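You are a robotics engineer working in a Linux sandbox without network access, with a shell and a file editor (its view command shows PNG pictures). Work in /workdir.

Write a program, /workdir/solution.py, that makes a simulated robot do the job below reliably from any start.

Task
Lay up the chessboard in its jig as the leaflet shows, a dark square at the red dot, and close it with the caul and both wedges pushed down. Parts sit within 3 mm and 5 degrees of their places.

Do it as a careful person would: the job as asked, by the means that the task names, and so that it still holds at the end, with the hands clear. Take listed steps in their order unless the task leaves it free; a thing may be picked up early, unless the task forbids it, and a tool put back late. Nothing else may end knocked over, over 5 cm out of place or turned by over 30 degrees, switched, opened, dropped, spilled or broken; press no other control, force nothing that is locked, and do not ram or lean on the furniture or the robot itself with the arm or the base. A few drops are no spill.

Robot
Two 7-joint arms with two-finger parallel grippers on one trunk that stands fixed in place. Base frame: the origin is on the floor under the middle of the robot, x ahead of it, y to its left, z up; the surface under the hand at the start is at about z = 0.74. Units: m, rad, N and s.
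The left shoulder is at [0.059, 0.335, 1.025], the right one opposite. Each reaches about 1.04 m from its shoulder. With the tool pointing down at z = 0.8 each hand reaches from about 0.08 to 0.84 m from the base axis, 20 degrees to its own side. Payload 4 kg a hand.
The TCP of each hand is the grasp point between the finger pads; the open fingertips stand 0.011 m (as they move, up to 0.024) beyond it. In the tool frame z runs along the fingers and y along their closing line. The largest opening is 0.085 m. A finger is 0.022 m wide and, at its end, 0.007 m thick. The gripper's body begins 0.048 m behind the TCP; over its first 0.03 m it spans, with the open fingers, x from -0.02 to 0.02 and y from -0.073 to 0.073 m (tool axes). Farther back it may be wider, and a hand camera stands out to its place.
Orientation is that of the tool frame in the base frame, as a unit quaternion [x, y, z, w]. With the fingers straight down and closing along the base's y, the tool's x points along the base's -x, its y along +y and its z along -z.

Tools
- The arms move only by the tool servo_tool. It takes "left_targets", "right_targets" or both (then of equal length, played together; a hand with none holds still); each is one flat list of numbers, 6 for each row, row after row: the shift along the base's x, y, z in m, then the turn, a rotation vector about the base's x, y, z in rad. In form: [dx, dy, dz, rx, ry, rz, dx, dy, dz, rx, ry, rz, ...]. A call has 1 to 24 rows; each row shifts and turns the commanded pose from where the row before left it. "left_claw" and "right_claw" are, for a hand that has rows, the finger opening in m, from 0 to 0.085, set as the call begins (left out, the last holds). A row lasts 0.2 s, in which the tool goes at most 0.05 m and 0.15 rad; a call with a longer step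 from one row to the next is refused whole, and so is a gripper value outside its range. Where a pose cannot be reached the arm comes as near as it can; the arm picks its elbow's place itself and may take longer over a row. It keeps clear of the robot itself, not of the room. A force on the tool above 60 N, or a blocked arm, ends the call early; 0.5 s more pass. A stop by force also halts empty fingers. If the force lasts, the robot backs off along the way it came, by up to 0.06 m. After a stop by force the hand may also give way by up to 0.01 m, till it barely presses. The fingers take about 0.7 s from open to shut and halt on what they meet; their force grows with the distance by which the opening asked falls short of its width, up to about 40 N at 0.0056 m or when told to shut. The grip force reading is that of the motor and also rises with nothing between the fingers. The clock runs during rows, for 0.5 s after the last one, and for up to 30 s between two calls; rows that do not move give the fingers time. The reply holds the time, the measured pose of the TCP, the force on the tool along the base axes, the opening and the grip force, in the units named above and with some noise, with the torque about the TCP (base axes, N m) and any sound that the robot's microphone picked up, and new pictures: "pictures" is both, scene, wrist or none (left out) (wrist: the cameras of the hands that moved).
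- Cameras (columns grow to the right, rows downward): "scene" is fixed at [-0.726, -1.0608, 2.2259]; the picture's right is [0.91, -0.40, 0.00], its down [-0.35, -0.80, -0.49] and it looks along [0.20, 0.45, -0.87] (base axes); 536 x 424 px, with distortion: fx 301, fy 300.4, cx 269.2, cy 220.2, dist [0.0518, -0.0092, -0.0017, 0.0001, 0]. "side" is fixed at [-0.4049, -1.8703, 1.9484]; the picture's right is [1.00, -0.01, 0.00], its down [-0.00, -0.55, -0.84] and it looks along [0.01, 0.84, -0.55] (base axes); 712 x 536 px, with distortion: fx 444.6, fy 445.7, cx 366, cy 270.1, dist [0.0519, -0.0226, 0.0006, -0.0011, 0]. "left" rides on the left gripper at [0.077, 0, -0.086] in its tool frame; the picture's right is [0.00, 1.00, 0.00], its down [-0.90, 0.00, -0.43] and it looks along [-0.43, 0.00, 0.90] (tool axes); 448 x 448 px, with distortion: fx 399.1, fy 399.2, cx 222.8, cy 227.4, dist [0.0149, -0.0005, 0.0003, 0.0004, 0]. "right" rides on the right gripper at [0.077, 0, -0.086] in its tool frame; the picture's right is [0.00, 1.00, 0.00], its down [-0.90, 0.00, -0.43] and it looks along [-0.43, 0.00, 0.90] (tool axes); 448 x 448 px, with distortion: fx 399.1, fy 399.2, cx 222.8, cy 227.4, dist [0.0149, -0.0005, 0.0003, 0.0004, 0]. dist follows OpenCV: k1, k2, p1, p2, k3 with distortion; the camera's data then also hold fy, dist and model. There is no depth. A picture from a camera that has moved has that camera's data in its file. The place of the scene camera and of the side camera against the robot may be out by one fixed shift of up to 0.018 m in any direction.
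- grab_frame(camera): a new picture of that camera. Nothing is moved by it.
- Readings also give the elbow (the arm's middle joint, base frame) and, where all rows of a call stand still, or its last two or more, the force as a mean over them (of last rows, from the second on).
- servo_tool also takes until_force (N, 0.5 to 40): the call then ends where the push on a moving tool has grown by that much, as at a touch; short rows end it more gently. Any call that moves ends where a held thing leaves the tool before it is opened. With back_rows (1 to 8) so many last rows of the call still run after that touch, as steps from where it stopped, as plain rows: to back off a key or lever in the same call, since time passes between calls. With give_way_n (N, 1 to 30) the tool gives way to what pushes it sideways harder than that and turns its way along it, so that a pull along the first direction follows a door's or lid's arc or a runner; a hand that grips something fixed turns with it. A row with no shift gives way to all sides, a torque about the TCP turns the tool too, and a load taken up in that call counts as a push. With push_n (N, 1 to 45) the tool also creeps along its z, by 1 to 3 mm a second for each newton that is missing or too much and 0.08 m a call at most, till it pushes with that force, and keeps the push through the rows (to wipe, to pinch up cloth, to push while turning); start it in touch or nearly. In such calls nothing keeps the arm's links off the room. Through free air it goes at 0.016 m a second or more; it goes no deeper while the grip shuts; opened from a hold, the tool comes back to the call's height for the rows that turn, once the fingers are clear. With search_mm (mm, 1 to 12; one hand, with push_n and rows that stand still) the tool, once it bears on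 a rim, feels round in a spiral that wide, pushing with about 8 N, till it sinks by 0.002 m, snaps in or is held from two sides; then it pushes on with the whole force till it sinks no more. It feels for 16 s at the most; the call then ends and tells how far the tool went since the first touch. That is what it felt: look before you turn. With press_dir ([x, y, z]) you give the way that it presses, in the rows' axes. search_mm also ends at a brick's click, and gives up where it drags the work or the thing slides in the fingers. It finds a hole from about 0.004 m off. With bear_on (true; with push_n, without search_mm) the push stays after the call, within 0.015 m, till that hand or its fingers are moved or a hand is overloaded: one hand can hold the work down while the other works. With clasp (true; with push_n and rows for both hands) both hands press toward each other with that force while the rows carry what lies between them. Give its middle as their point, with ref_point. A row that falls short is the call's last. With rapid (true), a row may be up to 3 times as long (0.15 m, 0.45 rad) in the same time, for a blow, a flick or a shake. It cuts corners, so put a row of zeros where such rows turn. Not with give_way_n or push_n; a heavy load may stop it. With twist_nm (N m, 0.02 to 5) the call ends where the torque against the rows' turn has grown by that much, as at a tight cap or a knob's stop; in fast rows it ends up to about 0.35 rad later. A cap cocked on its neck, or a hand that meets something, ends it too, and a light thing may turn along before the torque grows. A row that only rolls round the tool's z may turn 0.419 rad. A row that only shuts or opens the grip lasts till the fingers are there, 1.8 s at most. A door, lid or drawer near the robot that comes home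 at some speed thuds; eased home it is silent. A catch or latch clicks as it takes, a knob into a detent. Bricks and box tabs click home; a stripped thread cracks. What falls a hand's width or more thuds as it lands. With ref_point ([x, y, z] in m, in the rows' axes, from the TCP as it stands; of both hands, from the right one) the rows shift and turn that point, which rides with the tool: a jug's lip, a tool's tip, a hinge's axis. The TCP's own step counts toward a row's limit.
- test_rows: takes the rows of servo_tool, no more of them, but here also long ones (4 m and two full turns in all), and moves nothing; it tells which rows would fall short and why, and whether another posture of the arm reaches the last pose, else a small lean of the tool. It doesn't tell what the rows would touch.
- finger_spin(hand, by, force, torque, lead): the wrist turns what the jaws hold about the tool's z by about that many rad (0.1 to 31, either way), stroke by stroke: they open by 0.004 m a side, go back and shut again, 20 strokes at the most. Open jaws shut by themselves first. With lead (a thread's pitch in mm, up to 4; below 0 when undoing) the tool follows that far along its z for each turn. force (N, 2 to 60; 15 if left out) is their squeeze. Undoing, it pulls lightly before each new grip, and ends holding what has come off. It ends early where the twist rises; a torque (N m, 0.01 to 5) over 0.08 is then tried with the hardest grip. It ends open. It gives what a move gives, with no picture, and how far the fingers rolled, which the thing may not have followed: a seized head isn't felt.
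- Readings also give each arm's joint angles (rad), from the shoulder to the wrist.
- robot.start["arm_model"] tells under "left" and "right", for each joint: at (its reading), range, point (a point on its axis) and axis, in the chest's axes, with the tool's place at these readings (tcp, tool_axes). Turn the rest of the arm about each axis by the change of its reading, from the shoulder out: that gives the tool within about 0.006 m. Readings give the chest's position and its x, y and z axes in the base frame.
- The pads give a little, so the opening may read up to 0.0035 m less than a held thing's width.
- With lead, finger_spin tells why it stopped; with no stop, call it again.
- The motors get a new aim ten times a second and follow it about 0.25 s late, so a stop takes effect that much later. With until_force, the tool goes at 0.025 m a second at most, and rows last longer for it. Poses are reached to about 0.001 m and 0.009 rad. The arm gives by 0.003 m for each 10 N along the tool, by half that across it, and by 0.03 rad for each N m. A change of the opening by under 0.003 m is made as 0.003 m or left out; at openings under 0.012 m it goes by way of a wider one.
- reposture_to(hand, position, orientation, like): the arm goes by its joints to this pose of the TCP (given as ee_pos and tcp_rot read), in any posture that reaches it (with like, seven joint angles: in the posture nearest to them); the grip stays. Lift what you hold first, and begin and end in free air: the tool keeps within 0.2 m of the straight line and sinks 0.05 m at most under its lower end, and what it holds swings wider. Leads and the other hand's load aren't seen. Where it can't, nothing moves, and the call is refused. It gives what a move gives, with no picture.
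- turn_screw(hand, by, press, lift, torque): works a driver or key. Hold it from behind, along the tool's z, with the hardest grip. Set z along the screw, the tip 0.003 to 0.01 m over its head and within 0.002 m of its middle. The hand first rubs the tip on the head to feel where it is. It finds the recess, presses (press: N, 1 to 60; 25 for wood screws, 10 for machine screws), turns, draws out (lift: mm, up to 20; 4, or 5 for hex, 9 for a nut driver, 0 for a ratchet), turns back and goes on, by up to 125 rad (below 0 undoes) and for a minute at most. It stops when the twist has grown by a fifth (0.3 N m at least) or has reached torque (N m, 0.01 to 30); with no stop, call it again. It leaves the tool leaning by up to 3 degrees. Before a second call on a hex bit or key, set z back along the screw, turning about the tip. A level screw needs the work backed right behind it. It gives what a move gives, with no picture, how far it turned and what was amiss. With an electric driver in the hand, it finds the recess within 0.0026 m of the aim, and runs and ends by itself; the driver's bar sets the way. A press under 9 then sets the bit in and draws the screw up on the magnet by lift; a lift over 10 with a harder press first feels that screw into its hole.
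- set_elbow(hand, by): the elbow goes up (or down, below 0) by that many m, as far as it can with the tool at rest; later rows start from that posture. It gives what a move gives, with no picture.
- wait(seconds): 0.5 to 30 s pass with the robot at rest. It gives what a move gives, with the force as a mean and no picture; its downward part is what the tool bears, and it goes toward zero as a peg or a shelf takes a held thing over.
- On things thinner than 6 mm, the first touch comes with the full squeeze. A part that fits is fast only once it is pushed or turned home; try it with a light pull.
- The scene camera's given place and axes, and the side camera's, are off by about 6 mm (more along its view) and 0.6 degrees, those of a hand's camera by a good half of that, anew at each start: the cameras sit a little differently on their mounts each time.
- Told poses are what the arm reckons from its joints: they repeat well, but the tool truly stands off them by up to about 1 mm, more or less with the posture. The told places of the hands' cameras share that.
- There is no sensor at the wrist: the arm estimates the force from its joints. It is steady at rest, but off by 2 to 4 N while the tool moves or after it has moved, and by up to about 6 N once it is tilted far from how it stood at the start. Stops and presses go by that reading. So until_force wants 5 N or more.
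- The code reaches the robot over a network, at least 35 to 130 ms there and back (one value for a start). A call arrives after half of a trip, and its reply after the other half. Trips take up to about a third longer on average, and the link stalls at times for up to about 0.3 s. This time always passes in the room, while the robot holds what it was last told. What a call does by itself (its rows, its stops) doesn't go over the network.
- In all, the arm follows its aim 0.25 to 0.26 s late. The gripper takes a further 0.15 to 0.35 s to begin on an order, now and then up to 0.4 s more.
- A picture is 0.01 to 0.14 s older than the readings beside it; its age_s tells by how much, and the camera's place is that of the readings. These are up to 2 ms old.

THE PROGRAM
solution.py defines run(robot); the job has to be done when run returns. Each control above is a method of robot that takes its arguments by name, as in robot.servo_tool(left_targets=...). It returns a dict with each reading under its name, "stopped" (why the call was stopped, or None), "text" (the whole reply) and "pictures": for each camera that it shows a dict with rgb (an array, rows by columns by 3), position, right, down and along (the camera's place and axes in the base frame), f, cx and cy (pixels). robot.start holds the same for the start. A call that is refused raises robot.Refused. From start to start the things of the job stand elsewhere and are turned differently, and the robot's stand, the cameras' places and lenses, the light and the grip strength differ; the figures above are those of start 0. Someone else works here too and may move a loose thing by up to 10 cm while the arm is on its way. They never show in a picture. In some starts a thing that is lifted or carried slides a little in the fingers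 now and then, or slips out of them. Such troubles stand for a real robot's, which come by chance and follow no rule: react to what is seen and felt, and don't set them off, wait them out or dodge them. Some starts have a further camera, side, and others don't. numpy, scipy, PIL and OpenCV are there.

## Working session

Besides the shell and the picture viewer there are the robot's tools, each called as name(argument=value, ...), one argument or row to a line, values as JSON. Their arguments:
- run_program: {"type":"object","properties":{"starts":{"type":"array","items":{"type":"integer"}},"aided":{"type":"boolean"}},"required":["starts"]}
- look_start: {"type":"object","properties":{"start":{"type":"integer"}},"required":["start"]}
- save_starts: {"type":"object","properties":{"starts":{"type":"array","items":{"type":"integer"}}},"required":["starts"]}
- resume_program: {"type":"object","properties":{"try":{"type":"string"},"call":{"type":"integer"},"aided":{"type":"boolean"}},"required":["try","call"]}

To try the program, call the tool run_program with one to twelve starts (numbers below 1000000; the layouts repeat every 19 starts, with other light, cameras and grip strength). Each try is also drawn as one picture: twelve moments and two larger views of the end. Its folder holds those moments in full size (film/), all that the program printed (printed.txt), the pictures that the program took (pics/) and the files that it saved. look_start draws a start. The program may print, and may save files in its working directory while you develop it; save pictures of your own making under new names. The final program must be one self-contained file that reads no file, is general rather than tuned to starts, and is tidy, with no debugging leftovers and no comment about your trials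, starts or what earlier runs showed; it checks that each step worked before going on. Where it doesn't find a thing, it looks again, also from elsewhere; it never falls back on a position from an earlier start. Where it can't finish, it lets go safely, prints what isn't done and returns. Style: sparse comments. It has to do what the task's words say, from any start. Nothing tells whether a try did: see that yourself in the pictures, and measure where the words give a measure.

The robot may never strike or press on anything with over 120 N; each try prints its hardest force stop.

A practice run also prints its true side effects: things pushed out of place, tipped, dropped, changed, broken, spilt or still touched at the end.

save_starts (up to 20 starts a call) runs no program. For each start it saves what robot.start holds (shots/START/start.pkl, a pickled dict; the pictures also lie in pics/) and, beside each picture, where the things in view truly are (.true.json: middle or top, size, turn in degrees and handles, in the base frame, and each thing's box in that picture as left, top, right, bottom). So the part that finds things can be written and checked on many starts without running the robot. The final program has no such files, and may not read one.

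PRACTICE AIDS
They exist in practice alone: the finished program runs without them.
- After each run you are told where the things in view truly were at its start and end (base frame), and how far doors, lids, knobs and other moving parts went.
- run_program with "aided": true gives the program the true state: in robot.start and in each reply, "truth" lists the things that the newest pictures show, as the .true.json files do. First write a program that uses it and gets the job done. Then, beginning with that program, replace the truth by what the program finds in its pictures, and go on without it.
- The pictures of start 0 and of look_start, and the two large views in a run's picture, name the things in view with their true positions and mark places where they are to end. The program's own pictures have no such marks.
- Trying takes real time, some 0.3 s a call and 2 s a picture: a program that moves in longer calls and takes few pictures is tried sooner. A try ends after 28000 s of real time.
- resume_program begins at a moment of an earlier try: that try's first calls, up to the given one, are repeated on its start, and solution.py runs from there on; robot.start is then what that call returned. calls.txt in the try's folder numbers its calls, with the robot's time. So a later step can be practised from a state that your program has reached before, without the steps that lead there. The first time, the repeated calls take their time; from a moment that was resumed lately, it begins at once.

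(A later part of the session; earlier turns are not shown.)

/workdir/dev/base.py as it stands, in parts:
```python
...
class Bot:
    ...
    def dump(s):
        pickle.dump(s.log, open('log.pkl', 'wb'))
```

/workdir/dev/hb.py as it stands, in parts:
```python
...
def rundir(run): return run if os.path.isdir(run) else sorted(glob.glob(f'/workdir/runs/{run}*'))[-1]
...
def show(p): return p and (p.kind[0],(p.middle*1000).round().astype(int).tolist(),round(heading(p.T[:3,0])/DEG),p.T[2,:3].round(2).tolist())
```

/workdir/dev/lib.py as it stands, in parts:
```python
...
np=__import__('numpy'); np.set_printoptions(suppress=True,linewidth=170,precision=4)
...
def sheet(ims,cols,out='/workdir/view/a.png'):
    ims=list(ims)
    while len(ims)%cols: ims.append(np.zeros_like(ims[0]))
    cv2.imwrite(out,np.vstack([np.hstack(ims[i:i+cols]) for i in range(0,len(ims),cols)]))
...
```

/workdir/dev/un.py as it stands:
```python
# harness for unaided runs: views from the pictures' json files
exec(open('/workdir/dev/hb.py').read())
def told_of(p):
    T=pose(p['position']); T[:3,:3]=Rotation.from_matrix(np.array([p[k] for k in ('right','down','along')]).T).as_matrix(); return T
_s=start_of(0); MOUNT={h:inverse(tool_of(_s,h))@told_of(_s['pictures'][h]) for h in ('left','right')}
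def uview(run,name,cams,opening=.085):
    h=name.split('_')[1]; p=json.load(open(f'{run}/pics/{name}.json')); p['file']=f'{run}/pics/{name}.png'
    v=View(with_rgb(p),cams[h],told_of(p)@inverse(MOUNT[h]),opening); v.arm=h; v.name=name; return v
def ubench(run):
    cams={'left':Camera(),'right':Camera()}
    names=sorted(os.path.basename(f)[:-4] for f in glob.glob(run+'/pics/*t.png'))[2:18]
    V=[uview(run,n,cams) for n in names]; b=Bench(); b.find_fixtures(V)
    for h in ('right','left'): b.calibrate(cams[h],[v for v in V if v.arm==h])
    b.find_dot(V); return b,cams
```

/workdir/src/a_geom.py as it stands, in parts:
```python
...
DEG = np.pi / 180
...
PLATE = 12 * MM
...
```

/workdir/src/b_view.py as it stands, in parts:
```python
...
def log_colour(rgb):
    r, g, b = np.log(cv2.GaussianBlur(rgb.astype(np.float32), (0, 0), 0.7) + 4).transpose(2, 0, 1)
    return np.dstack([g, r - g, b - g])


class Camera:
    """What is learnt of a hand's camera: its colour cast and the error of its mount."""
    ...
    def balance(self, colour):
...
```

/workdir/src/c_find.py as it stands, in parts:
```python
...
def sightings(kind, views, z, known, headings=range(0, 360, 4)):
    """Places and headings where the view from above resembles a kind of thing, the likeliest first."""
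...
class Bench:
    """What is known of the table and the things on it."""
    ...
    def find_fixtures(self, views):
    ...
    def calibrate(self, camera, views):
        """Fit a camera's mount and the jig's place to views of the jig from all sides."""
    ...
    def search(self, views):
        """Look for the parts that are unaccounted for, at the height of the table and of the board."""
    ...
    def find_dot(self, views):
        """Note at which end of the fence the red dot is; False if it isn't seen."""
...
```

run_program(
  starts=[783221,325664,931252,454030,867338,928899,819498,667594,43711,587397,973820,317713],
)

```text
start 783221: the program ran to its end; ended at 749 s after 334 calls; force stops 0; side effects: none; picture: runs/025_start783221/film.png
truly, at the start (base frame, m): checkered strip middle [0.644, 0.151, 0.749], turned -96.0 degrees; checkered strip middle [0.632, 0.211, 0.749], turned -84.0 degrees; checkered strip middle [0.623, 0.269, 0.749], turned 85.0 degrees; checkered strip middle [0.538, 0.347, 0.749], turned -93.0 degrees; checkered strip middle [0.572, -0.222, 0.749], turned 94.0 degrees; checkered strip middle [0.445, 0.015, 0.749], turned 179.0 degrees; checkered strip middle [0.608, -0.321, 0.749], turned -101.0 degrees; checkered strip middle [0.63, -0.435, 0.749], turned -78.0 degrees; red caul middle [0.572, 0.423, 0.755], turned -111.0 degrees; cherry wedge middle [0.487, -0.428, 0.761], turned -101.0 degrees; cherry wedge middle [0.753, -0.542, 0.761], turned -24.0 degrees
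truly, at the end (base frame, m): checkered strip middle [0.605, 0.028, 0.761], turned -90.0 degrees; checkered strip middle [0.605, 0.052, 0.761], turned 90.0 degrees; checkered strip middle [0.605, 0.004, 0.761], turned 90.0 degrees; checkered strip middle [0.605, -0.092, 0.761], turned 90.0 degrees; checkered strip middle [0.606, -0.044, 0.761], turned 90.0 degrees; checkered strip middle [0.605, 0.076, 0.761], turned -90.0 degrees; checkered strip middle [0.605, -0.068, 0.761], turned -90.0 degrees; checkered strip middle [0.605, -0.02, 0.761], turned -90.0 degrees; red caul middle [0.604, -0.112, 0.767], turned -90.0 degrees; cherry wedge middle [0.657, -0.131, 0.773], turned -90.0 degrees; cherry wedge middle [0.553, -0.131, 0.773], turned -90.0 degrees; pointed oak bar middle [0.545, 0.549, 0.749], turned 1.0 degrees; pointed oak bar middle [0.66, 0.549, 0.749], turned 3.0 degrees; pointed oak bar middle [0.66, 0.596, 0.749], turned -5.0 degrees; pointed oak bar middle [0.545, 0.69, 0.749], turned 5.0 degrees; pointed oak bar middle [0.66, 0.643, 0.749], turned -4.0 degrees
Setback with 1 of 11 parts laid: the strip has moved.

start 325664: the program ran to its end; ended at 805 s after 352 calls; force stops 0; side effects: none; picture: runs/025_start325664/film.png
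truly, at the start (base frame, m): checkered strip middle [0.496, -0.086, 0.749], turned -164.0 degrees; checkered strip middle [0.649, 0.12, 0.749], turned -71.0 degrees; checkered strip middle [0.576, 0.196, 0.749], turned 93.0 degrees; checkered strip middle [0.754, 0.416, 0.749], turned 79.0 degrees; checkered strip middle [0.64, -0.276, 0.749], turned -91.0 degrees; checkered strip middle [0.64, -0.335, 0.749], turned 90.0 degrees; checkered strip middle [0.659, -0.383, 0.749], turned -91.0 degrees; checkered strip middle [0.802, -0.524, 0.749], turned -148.0 degrees; red caul middle [0.492, 0.296, 0.755], turned 96.0 degrees; cherry wedge middle [0.512, -0.393, 0.761], turned 115.0 degrees; cherry wedge middle [0.628, -0.477, 0.761], turned 139.0 degrees
truly, at the end (base frame, m): checkered strip middle [0.655, -0.07, 0.761], turned -90.0 degrees; checkered strip middle [0.656, 0.002, 0.761], turned 90.0 degrees; checkered strip middle [0.655, -0.118, 0.761], turned -90.0 degrees; checkered strip middle [0.654, -0.094, 0.761], turned 90.0 degrees; checkered strip middle [0.655, -0.046, 0.761], turned 90.0 degrees; checkered strip middle [0.655, 0.026, 0.761], turned -90.0 degrees; checkered strip middle [0.655, -0.022, 0.761], turned -90.0 degrees; checkered strip middle [0.656, -0.142, 0.761], turned 90.0 degrees; red caul middle [0.654, -0.162, 0.767], turned -90.0 degrees; cherry wedge middle [0.706, -0.181, 0.773], turned -90.0 degrees; cherry wedge middle [0.603, -0.181, 0.773], turned -90.0 degrees; pointed oak bar middle [0.595, 0.499, 0.749], turned 1.0 degrees; pointed oak bar middle [0.595, 0.546, 0.749], turned 5.0 degrees; pointed oak bar middle [0.595, 0.593, 0.749], turned -2.0 degrees; pointed oak bar middle [0.595, 0.64, 0.749], turned 5.0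 degrees; pointed oak bar middle [0.71, 0.499, 0.749], turned 3.0 degrees

start 931252: the program ran to its end; ended at 742 s after 330 calls; force stops 0; side effects: none; picture: runs/025_start931252/film.png
truly, at the start (base frame, m): checkered strip middle [0.623, 0.248, 0.749], turned -90.0 degrees; checkered strip middle [0.458, 0.51, 0.749], turned -91.0 degrees; checkered strip middle [0.486, 0.359, 0.749], turned -87.0 degrees; checkered strip middle [0.749, 0.332, 0.749], turned -112.0 degrees; checkered strip middle [0.541, -0.129, 0.749], turned 88.0 degrees; checkered strip middle [0.568, -0.186, 0.749], turned 98.0 degrees; checkered strip middle [0.644, -0.245, 0.749], turned 89.0 degrees; checkered strip middle [0.583, -0.316, 0.749], turned -88.0 degrees; red caul middle [0.713, 0.479, 0.755], turned -95.0 degrees; cherry wedge middle [0.403, -0.209, 0.761], turned 5.0 degrees; cherry wedge middle [0.537, -0.402, 0.761], turned 84.0 degrees; leaflet middle [0.909, -0.038, 0.873], turned -91.0 degrees
truly, at the end (base frame, m): checkered strip middle [0.605, 0.176, 0.761], turned -90.0 degrees; checkered strip middle [0.605, 0.08, 0.761], turned -90.0 degrees; checkered strip middle [0.605, 0.152, 0.761], turned 90.0 degrees; checkered strip middle [0.606, 0.128, 0.761], turned -90.0 degrees; checkered strip middle [0.605, 0.032, 0.761], turned -90.0 degrees; checkered strip middle [0.605, 0.008, 0.761], turned 90.0 degrees; checkered strip middle [0.606, 0.056, 0.761], turned 90.0 degrees; checkered strip middle [0.606, 0.104, 0.761], turned 90.0 degrees; red caul middle [0.606, -0.012, 0.767], turned -90.0 degrees; cherry wedge middle [0.657, -0.031, 0.773], turned -90.0 degrees; cherry wedge middle [0.554, -0.031, 0.773],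 turned -90.0 degrees; pointed oak bar middle [0.545, 0.649, 0.749], turned 1.0 degrees; pointed oak bar middle [0.545, 0.696, 0.749], turned 5.0 degrees; pointed oak bar middle [0.66, 0.649, 0.749], turned 3.0 degrees; pointed oak bar middle [0.545, 0.743, 0.749], turned -2.0 degrees
Setback with 0 of 11 parts laid: the strip has moved.

start 454030: the program ran to its end; ended at 941 s after 400 calls; force stops 0; side effects: none; picture: runs/025_start454030/film.png
truly, at the start (base frame, m): checkered strip middle [0.694, 0.158, 0.749], turned -85.0 degrees; checkered strip middle [0.605, 0.217, 0.749], turned -88.0 degrees; checkered strip middle [0.642, 0.273, 0.749], turned 85.0 degrees; checkered strip middle [0.776, 0.351, 0.749], turned -96.0 degrees; checkered strip middle [0.487, -0.218, 0.749], turned -169.0 degrees; checkered strip middle [0.764, -0.262, 0.749], turned -79.0 degrees; checkered strip middle [0.598, -0.329, 0.749], turned -13.0 degrees; checkered strip middle [0.879, -0.384, 0.749], turned -111.0 degrees; red caul middle [0.732, 0.444, 0.755], turned 73.0 degrees; cherry wedge middle [0.39, -0.441, 0.761], turned 117.0 degrees; cherry wedge middle [0.678, -0.352, 0.761], turned -164.0 degrees; pointed oak bar middle [0.595, 0.549, 0.749], turned 1.0 degrees
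truly, at the end (base frame, m): checkered strip middle [0.656, 0.076, 0.761], turned -90.0 degrees; checkered strip middle [0.656, 0.052, 0.761], turned 90.0 degrees; checkered strip middle [0.655, -0.02, 0.761], turned -90.0 degrees; checkered strip middle [0.655, -0.068, 0.761], turned -90.0 degrees; checkered strip middle [0.655, 0.004, 0.761], turned 90.0 degrees; checkered strip middle [0.655, -0.044, 0.761], turned 90.0 degrees; checkered strip middle [0.656, 0.028, 0.761], turned -90.0 degrees; checkered strip middle [0.655, -0.092, 0.761], turned 90.0 degrees; red caul middle [0.654, -0.112, 0.767], turned 90.0 degrees; cherry wedge middle [0.603, -0.131, 0.773], turned -90.0 degrees; cherry wedge middle [0.707, -0.131, 0.773], turned -90.0 degrees; pointed oak bar middle [0.595, 0.549, 0.749], turned 1.0 degrees; pointed oak bar middle [0.595, 0.596, 0.749], turned 5.0 degrees; pointed oak bar middle [0.595, 0.643, 0.749], turned -2.0 degrees; pointed oak bar middle [0.71, 0.549, 0.749], turned 3.0 degrees; pointed oak bar middle [0.595, 0.69, 0.749], turned 5.0 degrees
Setback with 4 of 11 parts laid: stopped in row 10 (left hand): the held thing left the tool; the commanded pose is now the measured one.
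Setback with 9 of 11 parts laid: stopped in row 12 (right hand): the held thing left the tool; the commanded pose is now the measured one.

start 867338: the program ran to its end; ended at 1050 s after 427 calls; force stops 0; side effects: none; picture: runs/025_start867338/film.png
truly, at the start (base frame, m): checkered strip middle [0.668, 0.105, 0.749], turned 91.0 degrees; checkered strip middle [0.63, 0.153, 0.749], turned -93.0 degrees; checkered strip middle [0.685, 0.236, 0.749], turned 92.0 degrees; checkered strip middle [0.75, 0.415, 0.749], turned -94.0 degrees; checkered strip middle [0.512, -0.291, 0.749], turned 82.0 degrees; checkered strip middle [0.76, -0.378, 0.749], turned -94.0 degrees; checkered strip middle [0.571, -0.595, 0.749], turned -81.0 degrees; checkered strip middle [0.66, -0.492, 0.749], turned -79.0 degrees; red caul middle [0.377, 0.244, 0.755], turned -95.0 degrees; cherry wedge middle [0.512, -0.393, 0.761], turned -75.0 degrees; cherry wedge middle [0.678, -0.315, 0.761], turned 97.0 degrees
truly, at the end (base frame, m): checkered strip middle [0.604, -0.094, 0.761], turned 90.0 degrees; checkered strip middle [0.606, -0.046, 0.761], turned 90.0 degrees; checkered strip middle [0.605, -0.118, 0.761], turned -90.0 degrees; checkered strip middle [0.605, -0.022, 0.761], turned -90.0 degrees; checkered strip middle [0.605, 0.002, 0.761], turned 90.0 degrees; checkered strip middle [0.606, -0.142, 0.761], turned 90.0 degrees; checkered strip middle [0.605, 0.026, 0.761], turned -90.0 degrees; checkered strip middle [0.605, -0.07, 0.761], turned -90.0 degrees; red caul middle [0.604, -0.162, 0.767], turned 90.0 degrees; cherry wedge middle [0.658, -0.182, 0.773], turned -90.0 degrees; cherry wedge middle [0.553, -0.181,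 0.773], turned -90.0 degrees; pointed oak bar middle [0.545, 0.499, 0.749], turned 1.0 degrees; pointed oak bar middle [0.545, 0.546, 0.749], turned 5.0 degrees; pointed oak bar middle [0.545, 0.593, 0.749], turned -2.0 degrees; pointed oak bar middle [0.66, 0.499, 0.749], turned 3.0 degrees; pointed oak bar middle [0.545, 0.64, 0.749], turned 5.0 degrees
Setback with 0 of 11 parts laid: the jig was not found.
Setback with 0 of 11 parts laid: the jig was not found.
Setback with 0 of 11 parts laid: the jig was not found.
Setback with 5 of 11 parts laid: stopped in row 8 (left hand): the held thing left the tool; the commanded pose is now the measured one.

start 928899: the program ran to its end; ended at 805 s after 347 calls; force stops 0; side effects: none; picture: runs/025_start928899/film.png
truly, at the start (base frame, m): checkered strip middle [0.566, 0.156, 0.749], turned 80.0 degrees; checkered strip middle [0.602, 0.213, 0.749], turned -90.0 degrees; checkered strip middle [0.677, 0.258, 0.749], turned 92.0 degrees; checkered strip middle [0.598, 0.339, 0.749], turned -96.0 degrees; checkered strip middle [0.643, -0.205, 0.749], turned -74.0 degrees; checkered strip middle [0.709, -0.275, 0.749], turned -91.0 degrees; checkered strip middle [0.474, -0.325, 0.749], turned -116.0 degrees; checkered strip middle [0.676, -0.524, 0.749], turned -83.0 degrees; red caul middle [0.697, 0.454, 0.755], turned 53.0 degrees; cherry wedge middle [0.463, -0.414, 0.761], turned -94.0 degrees; cherry wedge middle [0.668, -0.376, 0.761], turned -147.0 degrees; leaflet middle [0.865, -0.005, 0.873], turned -92.0 degrees
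truly, at the end (base frame, m): checkered strip middle [0.605, 0.076, 0.761], turned -90.0 degrees; checkered strip middle [0.605, -0.092, 0.761], turned 90.0 degrees; checkered strip middle [0.604, -0.068, 0.761], turned -90.0 degrees; checkered strip middle [0.605, 0.052, 0.761], turned 90.0 degrees; checkered strip middle [0.605, 0.004, 0.761], turned 90.0 degrees; checkered strip middle [0.605, -0.02, 0.761], turned -90.0 degrees; checkered strip middle [0.605, -0.044, 0.761], turned 90.0 degrees; checkered strip middle [0.605, 0.028, 0.761], turned -90.0 degrees; red caul middle [0.604, -0.112, 0.767], turned 90.0 degrees; cherry wedge middle [0.658, -0.131, 0.773], turned -89.0 degrees; cherry wedge middle [0.553, -0.131, 0.773], turned -90.0 degrees; pointed oak bar middle [0.545, 0.549, 0.749], turned 1.0 degrees; pointed oak bar middle [0.545, 0.596, 0.749], turned 5.0 degrees; pointed oak bar middle [0.545, 0.643, 0.749], turned -2.0 degrees; pointed oak bar middle [0.66, 0.596, 0.749], turned -5.0 degrees; pointed oak bar middle [0.66, 0.643, 0.749], turned -4.0 degrees

start 819498: the program ran to its end; ended at 813 s after 342 calls; force stops 0; side effects: none; picture: runs/025_start819498/film.png
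truly, at the start (base frame, m): checkered strip middle [0.632, 0.095, 0.749], turned -86.0 degrees; checkered strip middle [0.631, 0.152, 0.749], turned 96.0 degrees; checkered strip middle [0.608, 0.221, 0.749], turned 80.0 degrees; checkered strip middle [0.647, 0.314, 0.749], turned -88.0 degrees; checkered strip middle [0.7, -0.281, 0.749], turned 91.0 degrees; checkered strip middle [0.617, -0.332, 0.749], turned 94.0 degrees; checkered strip middle [0.45, -0.436, 0.749], turned 63.0 degrees; checkered strip middle [0.874, -0.46, 0.749], turned 21.0 degrees; red caul middle [0.72, 0.39, 0.755], turned 82.0 degrees; cherry wedge middle [0.545, -0.598, 0.761], turned 1.0 degrees; cherry wedge middle [0.663, -0.541, 0.761], turned 79.0 degrees
truly, at the end (base frame, m): checkered strip middle [0.655, -0.118, 0.761], turned -90.0 degrees; checkered strip middle [0.655, -0.07, 0.761], turned -90.0 degrees; checkered strip middle [0.654, -0.022, 0.761], turned -90.0 degrees; checkered strip middle [0.655, -0.094, 0.761], turned 90.0 degrees; checkered strip middle [0.655, 0.002, 0.761], turned 90.0 degrees; checkered strip middle [0.655, 0.026, 0.761], turned -90.0 degrees; checkered strip middle [0.656, -0.046, 0.761], turned 90.0 degrees; checkered strip middle [0.655, -0.142, 0.761], turned 90.0 degrees; red caul middle [0.654, -0.162, 0.767], turned 90.0 degrees; cherry wedge middle [0.706, -0.181, 0.773], turned -90.0 degrees; cherry wedge middle [0.603, -0.181, 0.773], turned -91.0 degrees; pointed oak bar middle [0.595, 0.499, 0.749], turned 1.0 degrees; pointed oak bar middle [0.595, 0.546, 0.749], turned 5.0 degrees; pointed oak bar middle [0.595, 0.593, 0.749], turned -2.0 degrees; pointed oak bar middle [0.595, 0.64, 0.749], turned 5.0 degrees; pointed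 oak bar middle [0.71, 0.499, 0.749], turned 3.0 degrees

start 667594: the program ran to its end; ended at 806 s after 360 calls; force stops 0; side effects: none; picture: runs/025_start667594/film.png
truly, at the start (base frame, m): checkered strip middle [0.559, 0.103, 0.749], turned -81.0 degrees; checkered strip middle [0.616, 0.166, 0.749], turned -93.0 degrees; checkered strip middle [0.59, 0.217, 0.749], turned 89.0 degrees; checkered strip middle [0.651, 0.322, 0.749], turned -109.0 degrees; checkered strip middle [0.609, -0.274, 0.749], turned 86.0 degrees; checkered strip middle [0.582, -0.33, 0.749], turned 95.0 degrees; checkered strip middle [0.582, -0.393, 0.749], turned -93.0 degrees; checkered strip middle [0.601, -0.438, 0.749], turned -90.0 degrees; red caul middle [0.478, 0.399, 0.755], turned 85.0 degrees; cherry wedge middle [0.563, -0.536, 0.761], turned 164.0 degrees; cherry wedge middle [0.673, -0.485, 0.761], turned -152.0 degrees; leaflet middle [0.878, -0.026, 0.873], turned -85.0 degrees; pointed oak bar middle [0.545, 0.499, 0.749], turned 1.0 degrees
truly, at the end (base frame, m): checkered strip middle [0.605, -0.046, 0.761], turned 90.0 degrees; checkered strip middle [0.604, -0.07, 0.761], turned -90.0 degrees; checkered strip middle [0.604, -0.022, 0.761], turned -90.0 degrees; checkered strip middle [0.605, -0.094, 0.761], turned 90.0 degrees; checkered strip middle [0.605, 0.002, 0.761], turned 90.0 degrees; checkered strip middle [0.605, 0.026, 0.761], turned -90.0 degrees; checkered strip middle [0.604, -0.142, 0.761], turned 90.0 degrees; checkered strip middle [0.606, -0.118, 0.761], turned -90.0 degrees; red caul middle [0.604, -0.162, 0.767], turned -90.0 degrees; cherry wedge middle [0.657, -0.18, 0.773], turned -90.0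 degrees; cherry wedge middle [0.553, -0.181, 0.773], turned -90.0 degrees; pointed oak bar middle [0.545, 0.499, 0.749], turned 1.0 degrees; pointed oak bar middle [0.545, 0.546, 0.749], turned 5.0 degrees; pointed oak bar middle [0.545, 0.593, 0.749], turned -2.0 degrees; pointed oak bar middle [0.66, 0.499, 0.749], turned 3.0 degrees; pointed oak bar middle [0.545, 0.64, 0.749], turned 5.0 degrees
Setback with 4 of 11 parts laid: stopped in row 8 (left hand): the held thing left the tool; the commanded pose is now the measured one.
Setback with 8 of 11 parts laid: stopped in row 12 (left hand): the held thing left the tool; the commanded pose is now the measured one.

start 43711: the program ran to its end; ended at 811 s after 359 calls; force stops 0; side effects: none; picture: runs/025_start43711/film.png
truly, at the start (base frame, m): checkered strip middle [0.685, 0.109, 0.749], turned 83.0 degrees; checkered strip middle [0.596, 0.173, 0.749], turned -88.0 degrees; checkered strip middle [0.612, 0.262, 0.749], turned 74.0 degrees; checkered strip middle [0.389, 0.007, 0.749], turned -149.0 degrees; checkered strip middle [0.577, -0.253, 0.749], turned 86.0 degrees; checkered strip middle [0.592, -0.307, 0.749], turned -95.0 degrees; checkered strip middle [0.605, -0.366, 0.749], turned 86.0 degrees; checkered strip middle [0.663, -0.522, 0.749], turned -171.0 degrees; red caul middle [0.422, 0.346, 0.755], turned -178.0 degrees; cherry wedge middle [0.382, -0.507, 0.761], turned -94.0 degrees; cherry wedge middle [0.571, -0.567, 0.761], turned -23.0 degrees
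truly, at the end (base frame, m): checkered strip middle [0.605, -0.142, 0.761], turned 90.0 degrees; checkered strip middle [0.604, -0.046, 0.761], turned 90.0 degrees; checkered strip middle [0.605, -0.094, 0.761], turned 90.0 degrees; checkered strip middle [0.604, -0.022, 0.761], turned -90.0 degrees; checkered strip middle [0.605, -0.118, 0.761], turned -90.0 degrees; checkered strip middle [0.605, 0.002, 0.761], turned 90.0 degrees; checkered strip middle [0.605, 0.026, 0.761], turned -90.0 degrees; checkered strip middle [0.605, -0.07, 0.761], turned -90.0 degrees; red caul middle [0.605, -0.162, 0.767], turned 90.0 degrees; cherry wedge middle [0.553, -0.181, 0.773], turned -90.0 degrees; cherry wedge middle [0.657, -0.181, 0.773], turned -90.0 degrees; pointed oak bar middle [0.545, 0.499, 0.749], turned 1.0 degrees; pointed oak bar middle [0.545, 0.546, 0.749], turned 5.0 degrees; pointed oak bar middle [0.545, 0.593, 0.749], turned -2.0 degrees; pointed oak bar middle [0.66, 0.499, 0.749], turned 3.0 degrees; pointed oak bar middle [0.545, 0.64, 0.749], turned 5.0 degrees
Setback with 8 of 11 parts laid: the caul has moved.
Setback with 8 of 11 parts laid: stopped in row 9 (left hand): the held thing left the tool; the commanded pose is now the measured one.

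start 587397: the program ran to its end; ended at 781 s after 355 calls; force stops 0; side effects: none; picture: runs/025_start587397/film.png
truly, at the start (base frame, m): checkered strip middle [0.546, 0.064, 0.749], turned -89.0 degrees; checkered strip middle [0.571, 0.112, 0.749], turned -89.0 degrees; checkered strip middle [0.579, 0.158, 0.749], turned 90.0 degrees; checkered strip middle [0.559, 0.233, 0.749], turned -88.0 degrees; checkered strip middle [0.521, -0.336, 0.749], turned -88.0 degrees; checkered strip middle [0.752, -0.408, 0.749], turned -93.0 degrees; checkered strip middle [0.484, -0.623, 0.749], turned -78.0 degrees; checkered strip middle [0.585, -0.473, 0.749], turned -93.0 degrees; red caul middle [0.526, 0.294, 0.755], turned 81.0 degrees; cherry wedge middle [0.542, -0.416, 0.761], turned -67.0 degrees; cherry wedge middle [0.578, -0.528, 0.761], turned 29.0 degrees; leaflet middle [0.847, -0.124, 0.873], turned -93.0 degrees; pointed oak bar middle [0.545, 0.449, 0.749], turned 1.0 degrees
truly, at the end (base frame, m): checkered strip middle [0.605, -0.072, 0.761], turned -90.0 degrees; checkered strip middle [0.605, -0.192, 0.761], turned 90.0 degrees; checkered strip middle [0.605, -0.168, 0.761], turned -90.0 degrees; checkered strip middle [0.605, -0.048, 0.761], turned 90.0 degrees; checkered strip middle [0.605, -0.024, 0.761], turned -90.0 degrees; checkered strip middle [0.605, -0.12, 0.761], turned -90.0 degrees; checkered strip middle [0.605, -0.096, 0.761], turned 90.0 degrees; checkered strip middle [0.605, -0.144, 0.761], turned 90.0 degrees; red caul middle [0.604, -0.212, 0.767], turned -90.0 degrees; cherry wedge middle [0.553, -0.232, 0.773], turned -90.0 degrees; cherry wedge middle [0.657, -0.231, 0.773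], turned -90.0 degrees; pointed oak bar middle [0.545, 0.449, 0.749], turned 1.0 degrees; pointed oak bar middle [0.545, 0.496, 0.749], turned 5.0 degrees; pointed oak bar middle [0.545, 0.543, 0.749], turned -2.0 degrees; pointed oak bar middle [0.545, 0.59, 0.749], turned 5.0 degrees; pointed oak bar middle [0.66, 0.449, 0.749], turned 3.0 degrees
Setback with 0 of 11 parts laid: stopped in row 5 (right hand): the held thing left the tool; the commanded pose is now the measured one.
Setback with 2 of 11 parts laid: stopped in row 5 (left hand): the held thing left the tool; the commanded pose is now the measured one.

start 973820: the program ran to its end; ended at 827 s after 351 calls; force stops 0; side effects: none; picture: runs/025_start973820/film.png
truly, at the start (base frame, m): checkered strip middle [0.616, 0.168, 0.749], turned -95.0 degrees; checkered strip middle [0.574, 0.226, 0.749], turned 89.0 degrees; checkered strip middle [0.656, 0.27, 0.749], turned 90.0 degrees; checkered strip middle [0.729, 0.347, 0.749], turned 87.0 degrees; checkered strip middle [0.495, -0.034, 0.749], turned -7.0 degrees; checkered strip middle [0.605, -0.215, 0.749], turned 93.0 degrees; checkered strip middle [0.48, -0.307, 0.749], turned 74.0 degrees; checkered strip middle [0.603, -0.536, 0.749], turned 146.0 degrees; red caul middle [0.657, 0.452, 0.755], turned 69.0 degrees; cherry wedge middle [0.505, -0.415, 0.761], turned -77.0 degrees; cherry wedge middle [0.696, -0.312, 0.761], turned -177.0 degrees
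truly, at the end (base frame, m): checkered strip middle [0.655, 0.052, 0.761], turned 90.0 degrees; checkered strip middle [0.654, -0.068, 0.761], turned -90.0 degrees; checkered strip middle [0.655, -0.092, 0.761], turned 90.0 degrees; checkered strip middle [0.655, -0.02, 0.761], turned -90.0 degrees; checkered strip middle [0.655, 0.076, 0.761], turned -90.0 degrees; checkered strip middle [0.656, 0.004, 0.761], turned 90.0 degrees; checkered strip middle [0.655, 0.028, 0.761], turned -90.0 degrees; checkered strip middle [0.655, -0.044, 0.761], turned 90.0 degrees; red caul middle [0.656, -0.112, 0.767], turned 90.0 degrees; cherry wedge middle [0.707, -0.131, 0.773], turned -90.0 degrees; cherry wedge middle [0.603, -0.131, 0.773], turned -90.0 degrees; pointed oak bar middle [0.595, 0.549, 0.749], turned 1.0 degrees; pointed oak bar middle [0.595, 0.596, 0.749], turned 5.0 degrees; pointed oak bar middle [0.595, 0.643, 0.749], turned -2.0 degrees; pointed oak bar middle [0.71, 0.549, 0.749], turned 3.0 degrees; pointed oak bar middle [0.595, 0.69, 0.749], turned 5.0 degrees
Setback with 1 of 11 parts laid: the strip has moved.
Setback with 9 of 11 parts laid: the wedge is not in its place.

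start 317713: the program ran to its end; ended at 783 s after 346 calls; force stops 0; side effects: none; picture: runs/025_start317713/film.png
truly, at the start (base frame, m): checkered strip middle [0.607, 0.267, 0.749], turned -83.0 degrees; checkered strip middle [0.423, 0.168, 0.749], turned -25.0 degrees; checkered strip middle [0.624, 0.365, 0.749], turned -96.0 degrees; checkered strip middle [0.612, 0.428, 0.749], turned -85.0 degrees; checkered strip middle [0.399, -0.16, 0.749], turned 147.0 degrees; checkered strip middle [0.575, -0.157, 0.749], turned -99.0 degrees; checkered strip middle [0.686, -0.437, 0.749], turned -119.0 degrees; checkered strip middle [0.711, -0.246, 0.749], turned -85.0 degrees; red caul middle [0.59, 0.522, 0.755], turned -122.0 degrees; cherry wedge middle [0.464, -0.284, 0.761], turned 28.0 degrees; cherry wedge middle [0.715, -0.328, 0.761], turned -123.0 degrees
truly, at the end (base frame, m): checkered strip middle [0.605, 0.152, 0.761], turned 90.0 degrees; checkered strip middle [0.605, 0.176, 0.761], turned -90.0 degrees; checkered strip middle [0.605, 0.128, 0.761], turned -90.0 degrees; checkered strip middle [0.605, 0.104, 0.761], turned 90.0 degrees; checkered strip middle [0.605, 0.08, 0.761], turned -90.0 degrees; checkered strip middle [0.606, 0.056, 0.761], turned 90.0 degrees; checkered strip middle [0.605, 0.008, 0.761], turned 90.0 degrees; checkered strip middle [0.605, 0.032, 0.761], turned -90.0 degrees; red caul middle [0.604, -0.012, 0.767], turned 90.0 degrees; cherry wedge middle [0.657, -0.031, 0.773], turned -90.0 degrees; cherry wedge middle [0.553, -0.031, 0.773], turned -90.0 degrees; pointed oak bar middle [0.545, 0.649, 0.749], turned 1.0 degrees; pointed oak bar middle [0.545, 0.696, 0.749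], turned 5.0 degrees; pointed oak bar middle [0.66, 0.649, 0.749], turned 3.0 degrees; pointed oak bar middle [0.545, 0.743, 0.749], turned -2.0 degrees
Setback with 3 of 11 parts laid: stopped in row 13 (left hand): the held thing left the tool; the commanded pose is now the measured one.
Setback with 7 of 11 parts laid: stopped in row 20 (right hand): the held thing left the tool; the commanded pose is now the measured one.
```

```bash
cd /workdir && cat > dev/t23.py <<'E'
exec(open('/workdir/dev/un.py').read())
run=rundir(sys.argv[1])
names=sorted(os.path.basename(f)[:-4] for f in glob.glob(run+'/pics/*t.png'))[2:10]
cams={'left':Camera(),'right':Camera()}
V=[uview(run,n,cams) for n in names]; b=Bench()
print({h:c.cast for h,c in cams.items()})
for v in V:
    c=log_colour(cv2.imread(f'{run}/pics/{v.name}.png')[...,::-1].copy()); cam=Camera(); cam.balance(c.copy()); print(v.name,cam.cast,(c[...,1]<-.04).mean().round(2),np.median(c.reshape(-1,3),0))
b.find_fixtures(V); print([show(t) for t in b.leaflets], b.jig and show(b.jig))
print([(a.round(3),round(y/DEG),round(s,2)) for a,y,s in sightings('jig',V,b.level+PLATE,b.leaflets)[:3]])
sheet([cv2.imread(f'{run}/pics/{n}.png') for n in names],4)
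E
python dev/t23.py 025_start867338
```

```text
{'left': array([-0.1455, -0.1289], dtype=float32), 'right': array([-0.1326, -0.1294], dtype=float32)}
003_left [-0.1454 -0.1289] 0.68 [ 4.6796 -0.1323 -0.1322]
004_left [-0.1508 -0.1298] 0.58 [ 4.6439 -0.1209 -0.1315]
005_left [-0.1508 -0.1301] 0.77 [ 4.6581 -0.1414 -0.1287]
007_left [-0.1465 -0.131 ] 0.84 [ 4.6068 -0.1413 -0.1314]
010_right [-0.1326 -0.1294] 0.57 [ 4.9901 -0.1134 -0.1327]
011_right [-0.1272 -0.1281] 0.27 [ 5.0868  0.0202 -0.1344]
012_right [-0.1391 -0.1269] 0.71 [ 4.8642 -0.1297 -0.1264]
014_right [-0.1369 -0.1283] 0.77 [ 4.8176 -0.1309 -0.1286]
[('l', [811, -103, 740], -84, [0.0, -0.0, 1.0])] None
[]
```

View /workdir/view/a.png

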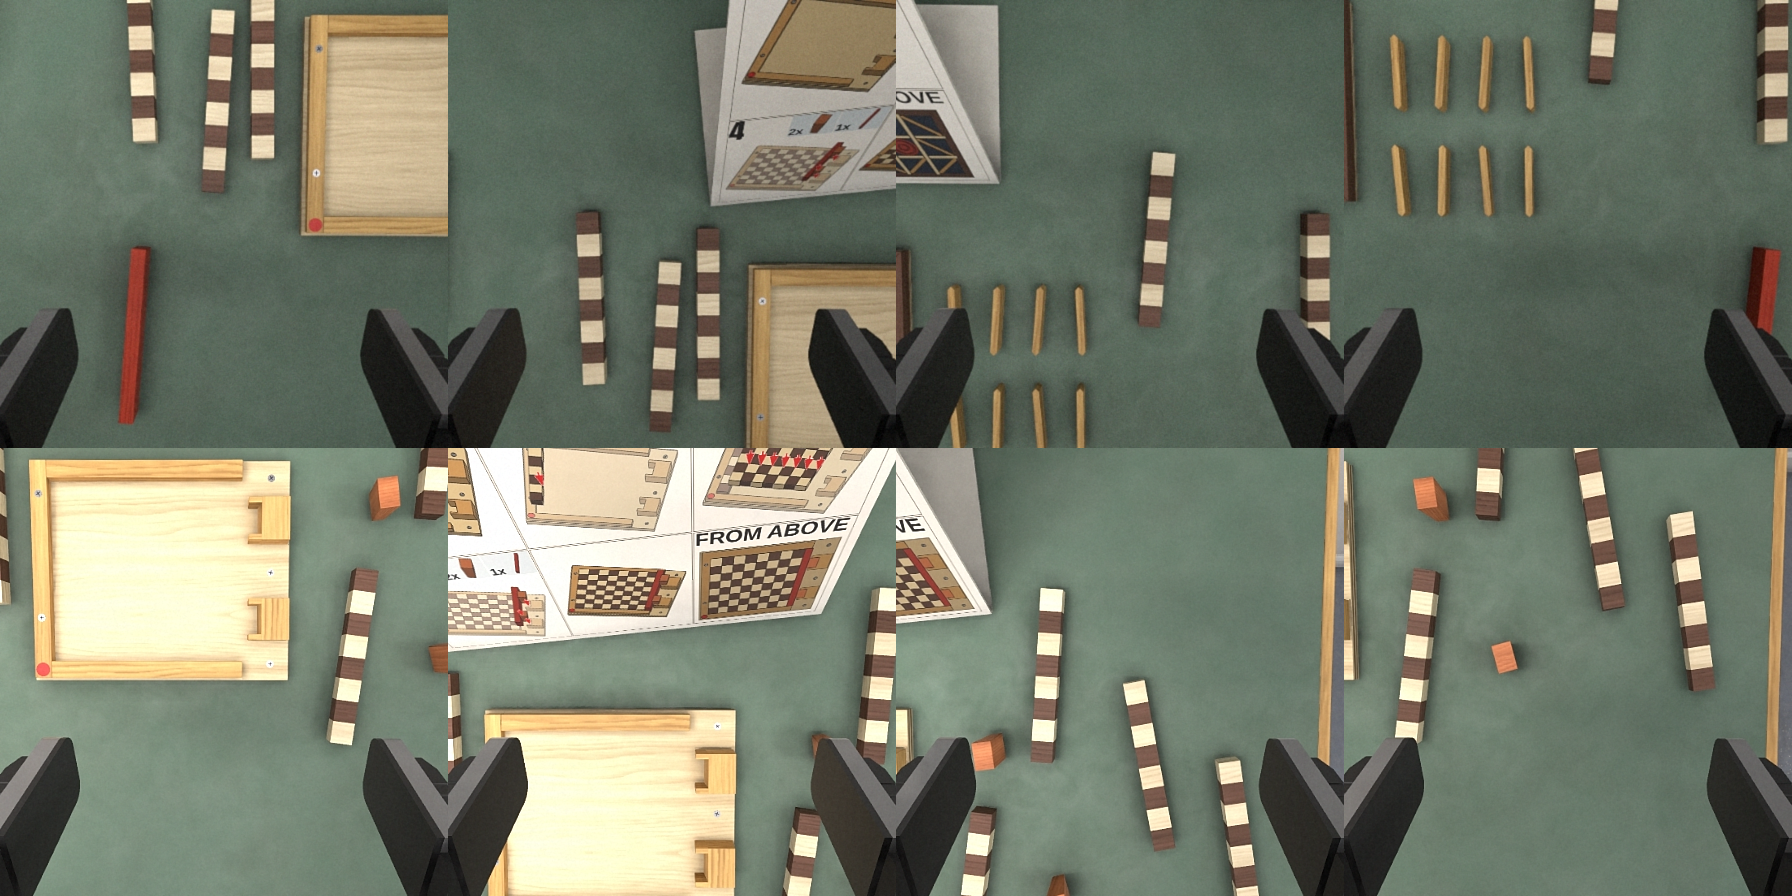

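save_starts(
  starts=[7001,7002,7003,7004,7005,7006,7007,7008,7009,7010,7011,7012,7013,7014,7015,7016,7017,7018,7019,867338],
)

```text
shots/7001: start.pkl, pics/000_scene.true.json, pics/000_right.true.json, pics/000_left.true.json, pics/000_side.true.json
shots/7002: start.pkl, pics/000_scene.true.json, pics/000_right.true.json, pics/000_left.true.json, pics/000_side.true.json
shots/7003: start.pkl, pics/000_scene.true.json, pics/000_right.true.json, pics/000_left.true.json, pics/000_side.true.json
shots/7004: start.pkl, pics/000_scene.true.json, pics/000_right.true.json, pics/000_left.true.json, pics/000_side.true.json
shots/7005: start.pkl, pics/000_scene.true.json, pics/000_right.true.json, pics/000_left.true.json, pics/000_side.true.json
shots/7006: start.pkl, pics/000_scene.true.json, pics/000_right.true.json, pics/000_left.true.json, pics/000_side.true.json
shots/7007: start.pkl, pics/000_scene.true.json, pics/000_right.true.json, pics/000_left.true.json, pics/000_side.true.json
shots/7008: start.pkl, pics/000_scene.true.json, pics/000_right.true.json, pics/000_left.true.json, pics/000_side.true.json
shots/7009: start.pkl, pics/000_scene.true.json, pics/000_right.true.json, pics/000_left.true.json, pics/000_side.true.json
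shots/7010: start.pkl, pics/000_scene.true.json, pics/000_right.true.json, pics/000_left.true.json, pics/000_side.true.json
shots/7011: start.pkl, pics/000_scene.true.json, pics/000_right.true.json, pics/000_left.true.json, pics/000_side.true.json
shots/7012: start.pkl, pics/000_scene.true.json, pics/000_right.true.json, pics/000_left.true.json, pics/000_side.true.json
shots/7013: start.pkl, pics/000_scene.true.json, pics/000_right.true.json, pics/000_left.true.json, pics/000_side.true.json
shots/7014: start.pkl, pics/000_scene.true.json, pics/000_right.true.json, pics/000_left.true.json, pics/000_side.true.json
shots/7015: start.pkl, pics/000_scene.true.json, pics/000_right.true.json, pics/000_left.true.json, pics/000_side.true.json
shots/7016: start.pkl, pics/000_scene.true.json, pics/000_right.true.json, pics/000_left.true.json, pics/000_side.true.json
shots/7017: start.pkl, pics/000_scene.true.json, pics/000_right.true.json, pics/000_left.true.json, pics/000_side.true.json
shots/7018: start.pkl, pics/000_scene.true.json, pics/000_right.true.json, pics/000_left.true.json, pics/000_side.true.json
shots/7019: start.pkl, pics/000_scene.true.json, pics/000_right.true.json, pics/000_left.true.json, pics/000_side.true.json
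shots/867338: start.pkl, pics/000_scene.true.json, pics/000_right.true.json, pics/000_left.true.json, pics/000_side.true.json
```

save_starts(
  starts=[7020,7021,7022,7023,7024,7025,7026,7027,7028,7029,7030,7031,7032,7033,7034,7035,7036,7037,7038,7039],
)

```text
shots/7020: start.pkl, pics/000_scene.true.json, pics/000_right.true.json, pics/000_left.true.json, pics/000_side.true.json
shots/7021: start.pkl, pics/000_scene.true.json, pics/000_right.true.json, pics/000_left.true.json, pics/000_side.true.json
shots/7022: start.pkl, pics/000_scene.true.json, pics/000_right.true.json, pics/000_left.true.json, pics/000_side.true.json
shots/7023: start.pkl, pics/000_scene.true.json, pics/000_right.true.json, pics/000_left.true.json, pics/000_side.true.json
shots/7024: start.pkl, pics/000_scene.true.json, pics/000_right.true.json, pics/000_left.true.json, pics/000_side.true.json
shots/7025: start.pkl, pics/000_scene.true.json, pics/000_right.true.json, pics/000_left.true.json, pics/000_side.true.json
shots/7026: start.pkl, pics/000_scene.true.json, pics/000_right.true.json, pics/000_left.true.json, pics/000_side.true.json
shots/7027: start.pkl, pics/000_scene.true.json, pics/000_right.true.json, pics/000_left.true.json, pics/000_side.true.json
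shots/7028: start.pkl, pics/000_scene.true.json, pics/000_right.true.json, pics/000_left.true.json, pics/000_side.true.json
shots/7029: start.pkl, pics/000_scene.true.json, pics/000_right.true.json, pics/000_left.true.json, pics/000_side.true.json
shots/7030: start.pkl, pics/000_scene.true.json, pics/000_right.true.json, pics/000_left.true.json, pics/000_side.true.json
shots/7031: start.pkl, pics/000_scene.true.json, pics/000_right.true.json, pics/000_left.true.json, pics/000_side.true.json
shots/7032: start.pkl, pics/000_scene.true.json, pics/000_right.true.json, pics/000_left.true.json, pics/000_side.true.json
shots/7033: start.pkl, pics/000_scene.true.json, pics/000_right.true.json, pics/000_left.true.json, pics/000_side.true.json
shots/7034: start.pkl, pics/000_scene.true.json, pics/000_right.true.json, pics/000_left.true.json, pics/000_side.true.json
shots/7035: start.pkl, pics/000_scene.true.json, pics/000_right.true.json, pics/000_left.true.json, pics/000_side.true.json
shots/7036: start.pkl, pics/000_scene.true.json, pics/000_right.true.json, pics/000_left.true.json, pics/000_side.true.json
shots/7037: start.pkl, pics/000_scene.true.json, pics/000_right.true.json, pics/000_left.true.json, pics/000_side.true.json
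shots/7038: start.pkl, pics/000_scene.true.json, pics/000_right.true.json, pics/000_left.true.json, pics/000_side.true.json
shots/7039: start.pkl, pics/000_scene.true.json, pics/000_right.true.json, pics/000_left.true.json, pics/000_side.true.json
```

```bash
cd /workdir && cat > dev/expo.py <<'E'
exec(open('/workdir/dev/lib.py').read())
rows={}
for d in glob.glob('/workdir/shots/*')+glob.glob('/workdir/runs/0*'):
    n=int(d.split('start')[-1] if 'runs' in d else os.path.basename(d))
    for h in ('left','right'):
        f=f'{d}/pics/000_{h}.png'
        if not os.path.exists(f) or (n,h) in rows or (d.startswith('/workdir/runs') and os.path.exists(d+'/resumed')): continue
        rgb=cv2.imread(f)[...,::-1].copy(); c=log_colour(rgb); g=c[...,1]<-.04
        g&=c[...,0]>np.percentile(c[...,0],15)
        m=np.median(c[g],0) if g.sum()>500 else np.zeros(3)
        gray=rgb[...,1].astype(np.float32); noise=np.median(np.abs(gray-cv2.GaussianBlur(gray,(0,0),1.5))[g])*1.48/np.exp(m[0]) if g.sum()>500 else 0
        gr=np.hypot(cv2.Sobel(gray,5,1,0),cv2.Sobel(gray,5,0,1)); g2=cv2.GaussianBlur(gray,(0,0),2); gr2=np.hypot(cv2.Sobel(g2,5,1,0),cv2.Sobel(g2,5,0,1))
        rows[n,h]=[np.exp(m[0]),m[1],m[2],(rgb[...,0]>=250).mean(),(rgb[...,1]>=250).mean(),noise*100,np.percentile(gr,99)/np.percentile(gr2,99),g.mean(),f]
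K=list(rows); A=np.array([rows[k][:-1] for k in K]); print(len(K))
for j,name in enumerate('level rg bg satR satG noise sharp green'.split()):
    o=np.argsort(A[:,j]); f=lambda i:'%d%s:%.2f'%(K[i][0],K[i][1][0],A[i,j])
    print(name,'med %.2f'%np.median(A[:,j]),'| low',*map(f,o[:5]),'| high',*map(f,o[::-1][:7]))
pickle.dump(rows,open('/tmp/expo.pkl','wb'))
E
python dev/expo.py
```

```text
238
level med 95.98 | low 1360r:73.51 7038r:73.83 7018l:76.09 19r:76.47 7010r:76.99 | high 306l:140.55 867338r:138.46 1589r:133.40 28r:128.15 50l:120.16 32l:119.16 25r:118.80
rg med -0.16 | low 104r:-0.26 819498r:-0.24 28l:-0.23 3799r:-0.22 928899r:-0.21 | high 977l:-0.05 7021l:-0.07 7020l:-0.07 7029r:-0.10 7018r:-0.10 25l:-0.10 317713l:-0.10
bg med -0.13 | low 421l:-0.19 7018r:-0.19 7020l:-0.18 317713l:-0.18 18r:-0.18 | high 7038r:-0.05 104r:-0.06 26r:-0.07 928899l:-0.07 7034l:-0.08 28l:-0.08 7032l:-0.08
satR med 0.00 | low 7035l:0.00 7035r:0.00 3l:0.00 3r:0.00 7005l:0.00 | high 867338r:0.20 306l:0.14 1589r:0.05 977r:0.05 7014r:0.04 28r:0.03 32l:0.03
satG med 0.00 | low 7035l:0.00 7035r:0.00 3l:0.00 3r:0.00 7005l:0.00 | high 867338r:0.13 306l:0.08 1589r:0.03 28r:0.01 32l:0.00 7014r:0.00 11r:0.00
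noise med 1.18 | low 306l:0.54 142l:0.62 7005l:0.64 11r:0.65 977l:0.66 | high 32r:2.76 667594l:2.69 20r:2.61 7028r:2.58 7029r:2.56 22r:2.54 30r:2.51
sharp med 2.11 | low 4l:1.61 24l:1.69 819498l:1.71 21l:1.72 104l:1.74 | high 7004l:2.73 867338r:2.66 24r:2.66 3304r:2.66 20r:2.64 1r:2.64 7030l:2.63
green med 0.59 | low 36r:0.37 7004l:0.38 25r:0.40 999001l:0.41 977l:0.43 | high 50l:0.76 15r:0.71 819498r:0.71 28r:0.70 123r:0.69 7007r:0.69 7015r:0.69
```

```bash
cd /workdir && nproc && cat > dev/t24.py <<'E'
# the first look, with the pictures made brighter / darker / tinted
exec(open('/workdir/dev/un.py').read())
from multiprocessing import Pool
_with=with_rgb
def one(a):
    global with_rgb
    run,level,rg,bg=a
    names=sorted(os.path.basename(f)[:-4] for f in glob.glob(run+'/pics/*t.png'))[2:18]
    gain={}
    for h in ('left','right'):
        c=log_colour(cv2.imread(f'{run}/pics/000_{h}.png')[...,::-1].copy()); m=np.median(c[(c[...,1]<-.04)&(c[...,0]>np.percentile(c[...,0],15))],0)
        gain[h]=(level/np.exp(m[0]) if level else 1)*np.exp([0 if rg is None else rg-m[1],0,0 if bg is None else bg-m[2]])
    with_rgb=lambda p:dict(p,rgb=np.clip(_with(p)['rgb']*gain['left' if 'left' in os.path.basename(p['file']) else 'right'],0,255).astype(np.uint8))
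    cams={'left':Camera(),'right':Camera()}
    V=[uview(run,n,cams) for n in names]; b=Bench(); b.find_fixtures(V[:8])
    s=sightings('jig',V[:8],b.level+PLATE,b.leaflets)
    if not b.jig: return 'NOJIG(%.2f)'%(s[0][2] if s else 0)
    met=[b.calibrate(cams[h],[v for v in V if v.arm==h]) for h in ('right','left')]
    dot=b.find_dot(V); b.search(V)
    return 'j%.2f m%.2f L%d %s n%d%s'%(s[0][2],min(met),len(b.leaflets),'' if dot else 'NODOT',len(b.loose),'P'*sum(map(b.perched,b.loose)))
if __name__=='__main__':
    runs=[r for p in sys.argv[1].split(',') for r in sorted(glob.glob('/workdir/runs/'+p+'*'))]
    conds=eval(sys.argv[2])
    with Pool(os.cpu_count()) as P: out=P.map(one,[(r,*c) for r in runs for c in conds],1)
    for i,r in enumerate(runs): print(r[14:].ljust(16),' | '.join(o.ljust(20) for o in out[i*len(conds):(i+1)*len(conds)]))
E
export OMP_NUM_THREADS=1 OPENBLAS_NUM_THREADS=1; time python dev/t24.py 025_start3,025_start9 "[(0,None,None),(135,None,None),(155,None,None),(0,0.0,None)]"
```

```text
2
025_start317713  j0.34 m0.97 L2  n11  | j0.31 m0.97 L2  n8   | NOJIG(0.00)          | j0.33 m0.97 L2  n11 
025_start325664  j0.36 m0.97 L2  n11  | NOJIG(0.12)          | NOJIG(0.00)          | NOJIG(0.00)         
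025_start928899  j0.35 m0.93 L1  n11  | j0.34 m0.94 L1  n11  | NOJIG(0.07)          | j0.34 m0.94 L1  n11 
025_start931252  j0.27 m0.95 L1  n11  | NOJIG(0.12)          | NOJIG(0.00)          | j0.26 m0.95 L2  n11 
025_start973820  j0.29 m0.98 L1  n11  | j0.28 m0.98 L1  n10  | NOJIG(0.00)          | j0.28 m0.98 L1  n11 
real	3m52.559s
user	7m10.487s
sys	0m5.125s
```

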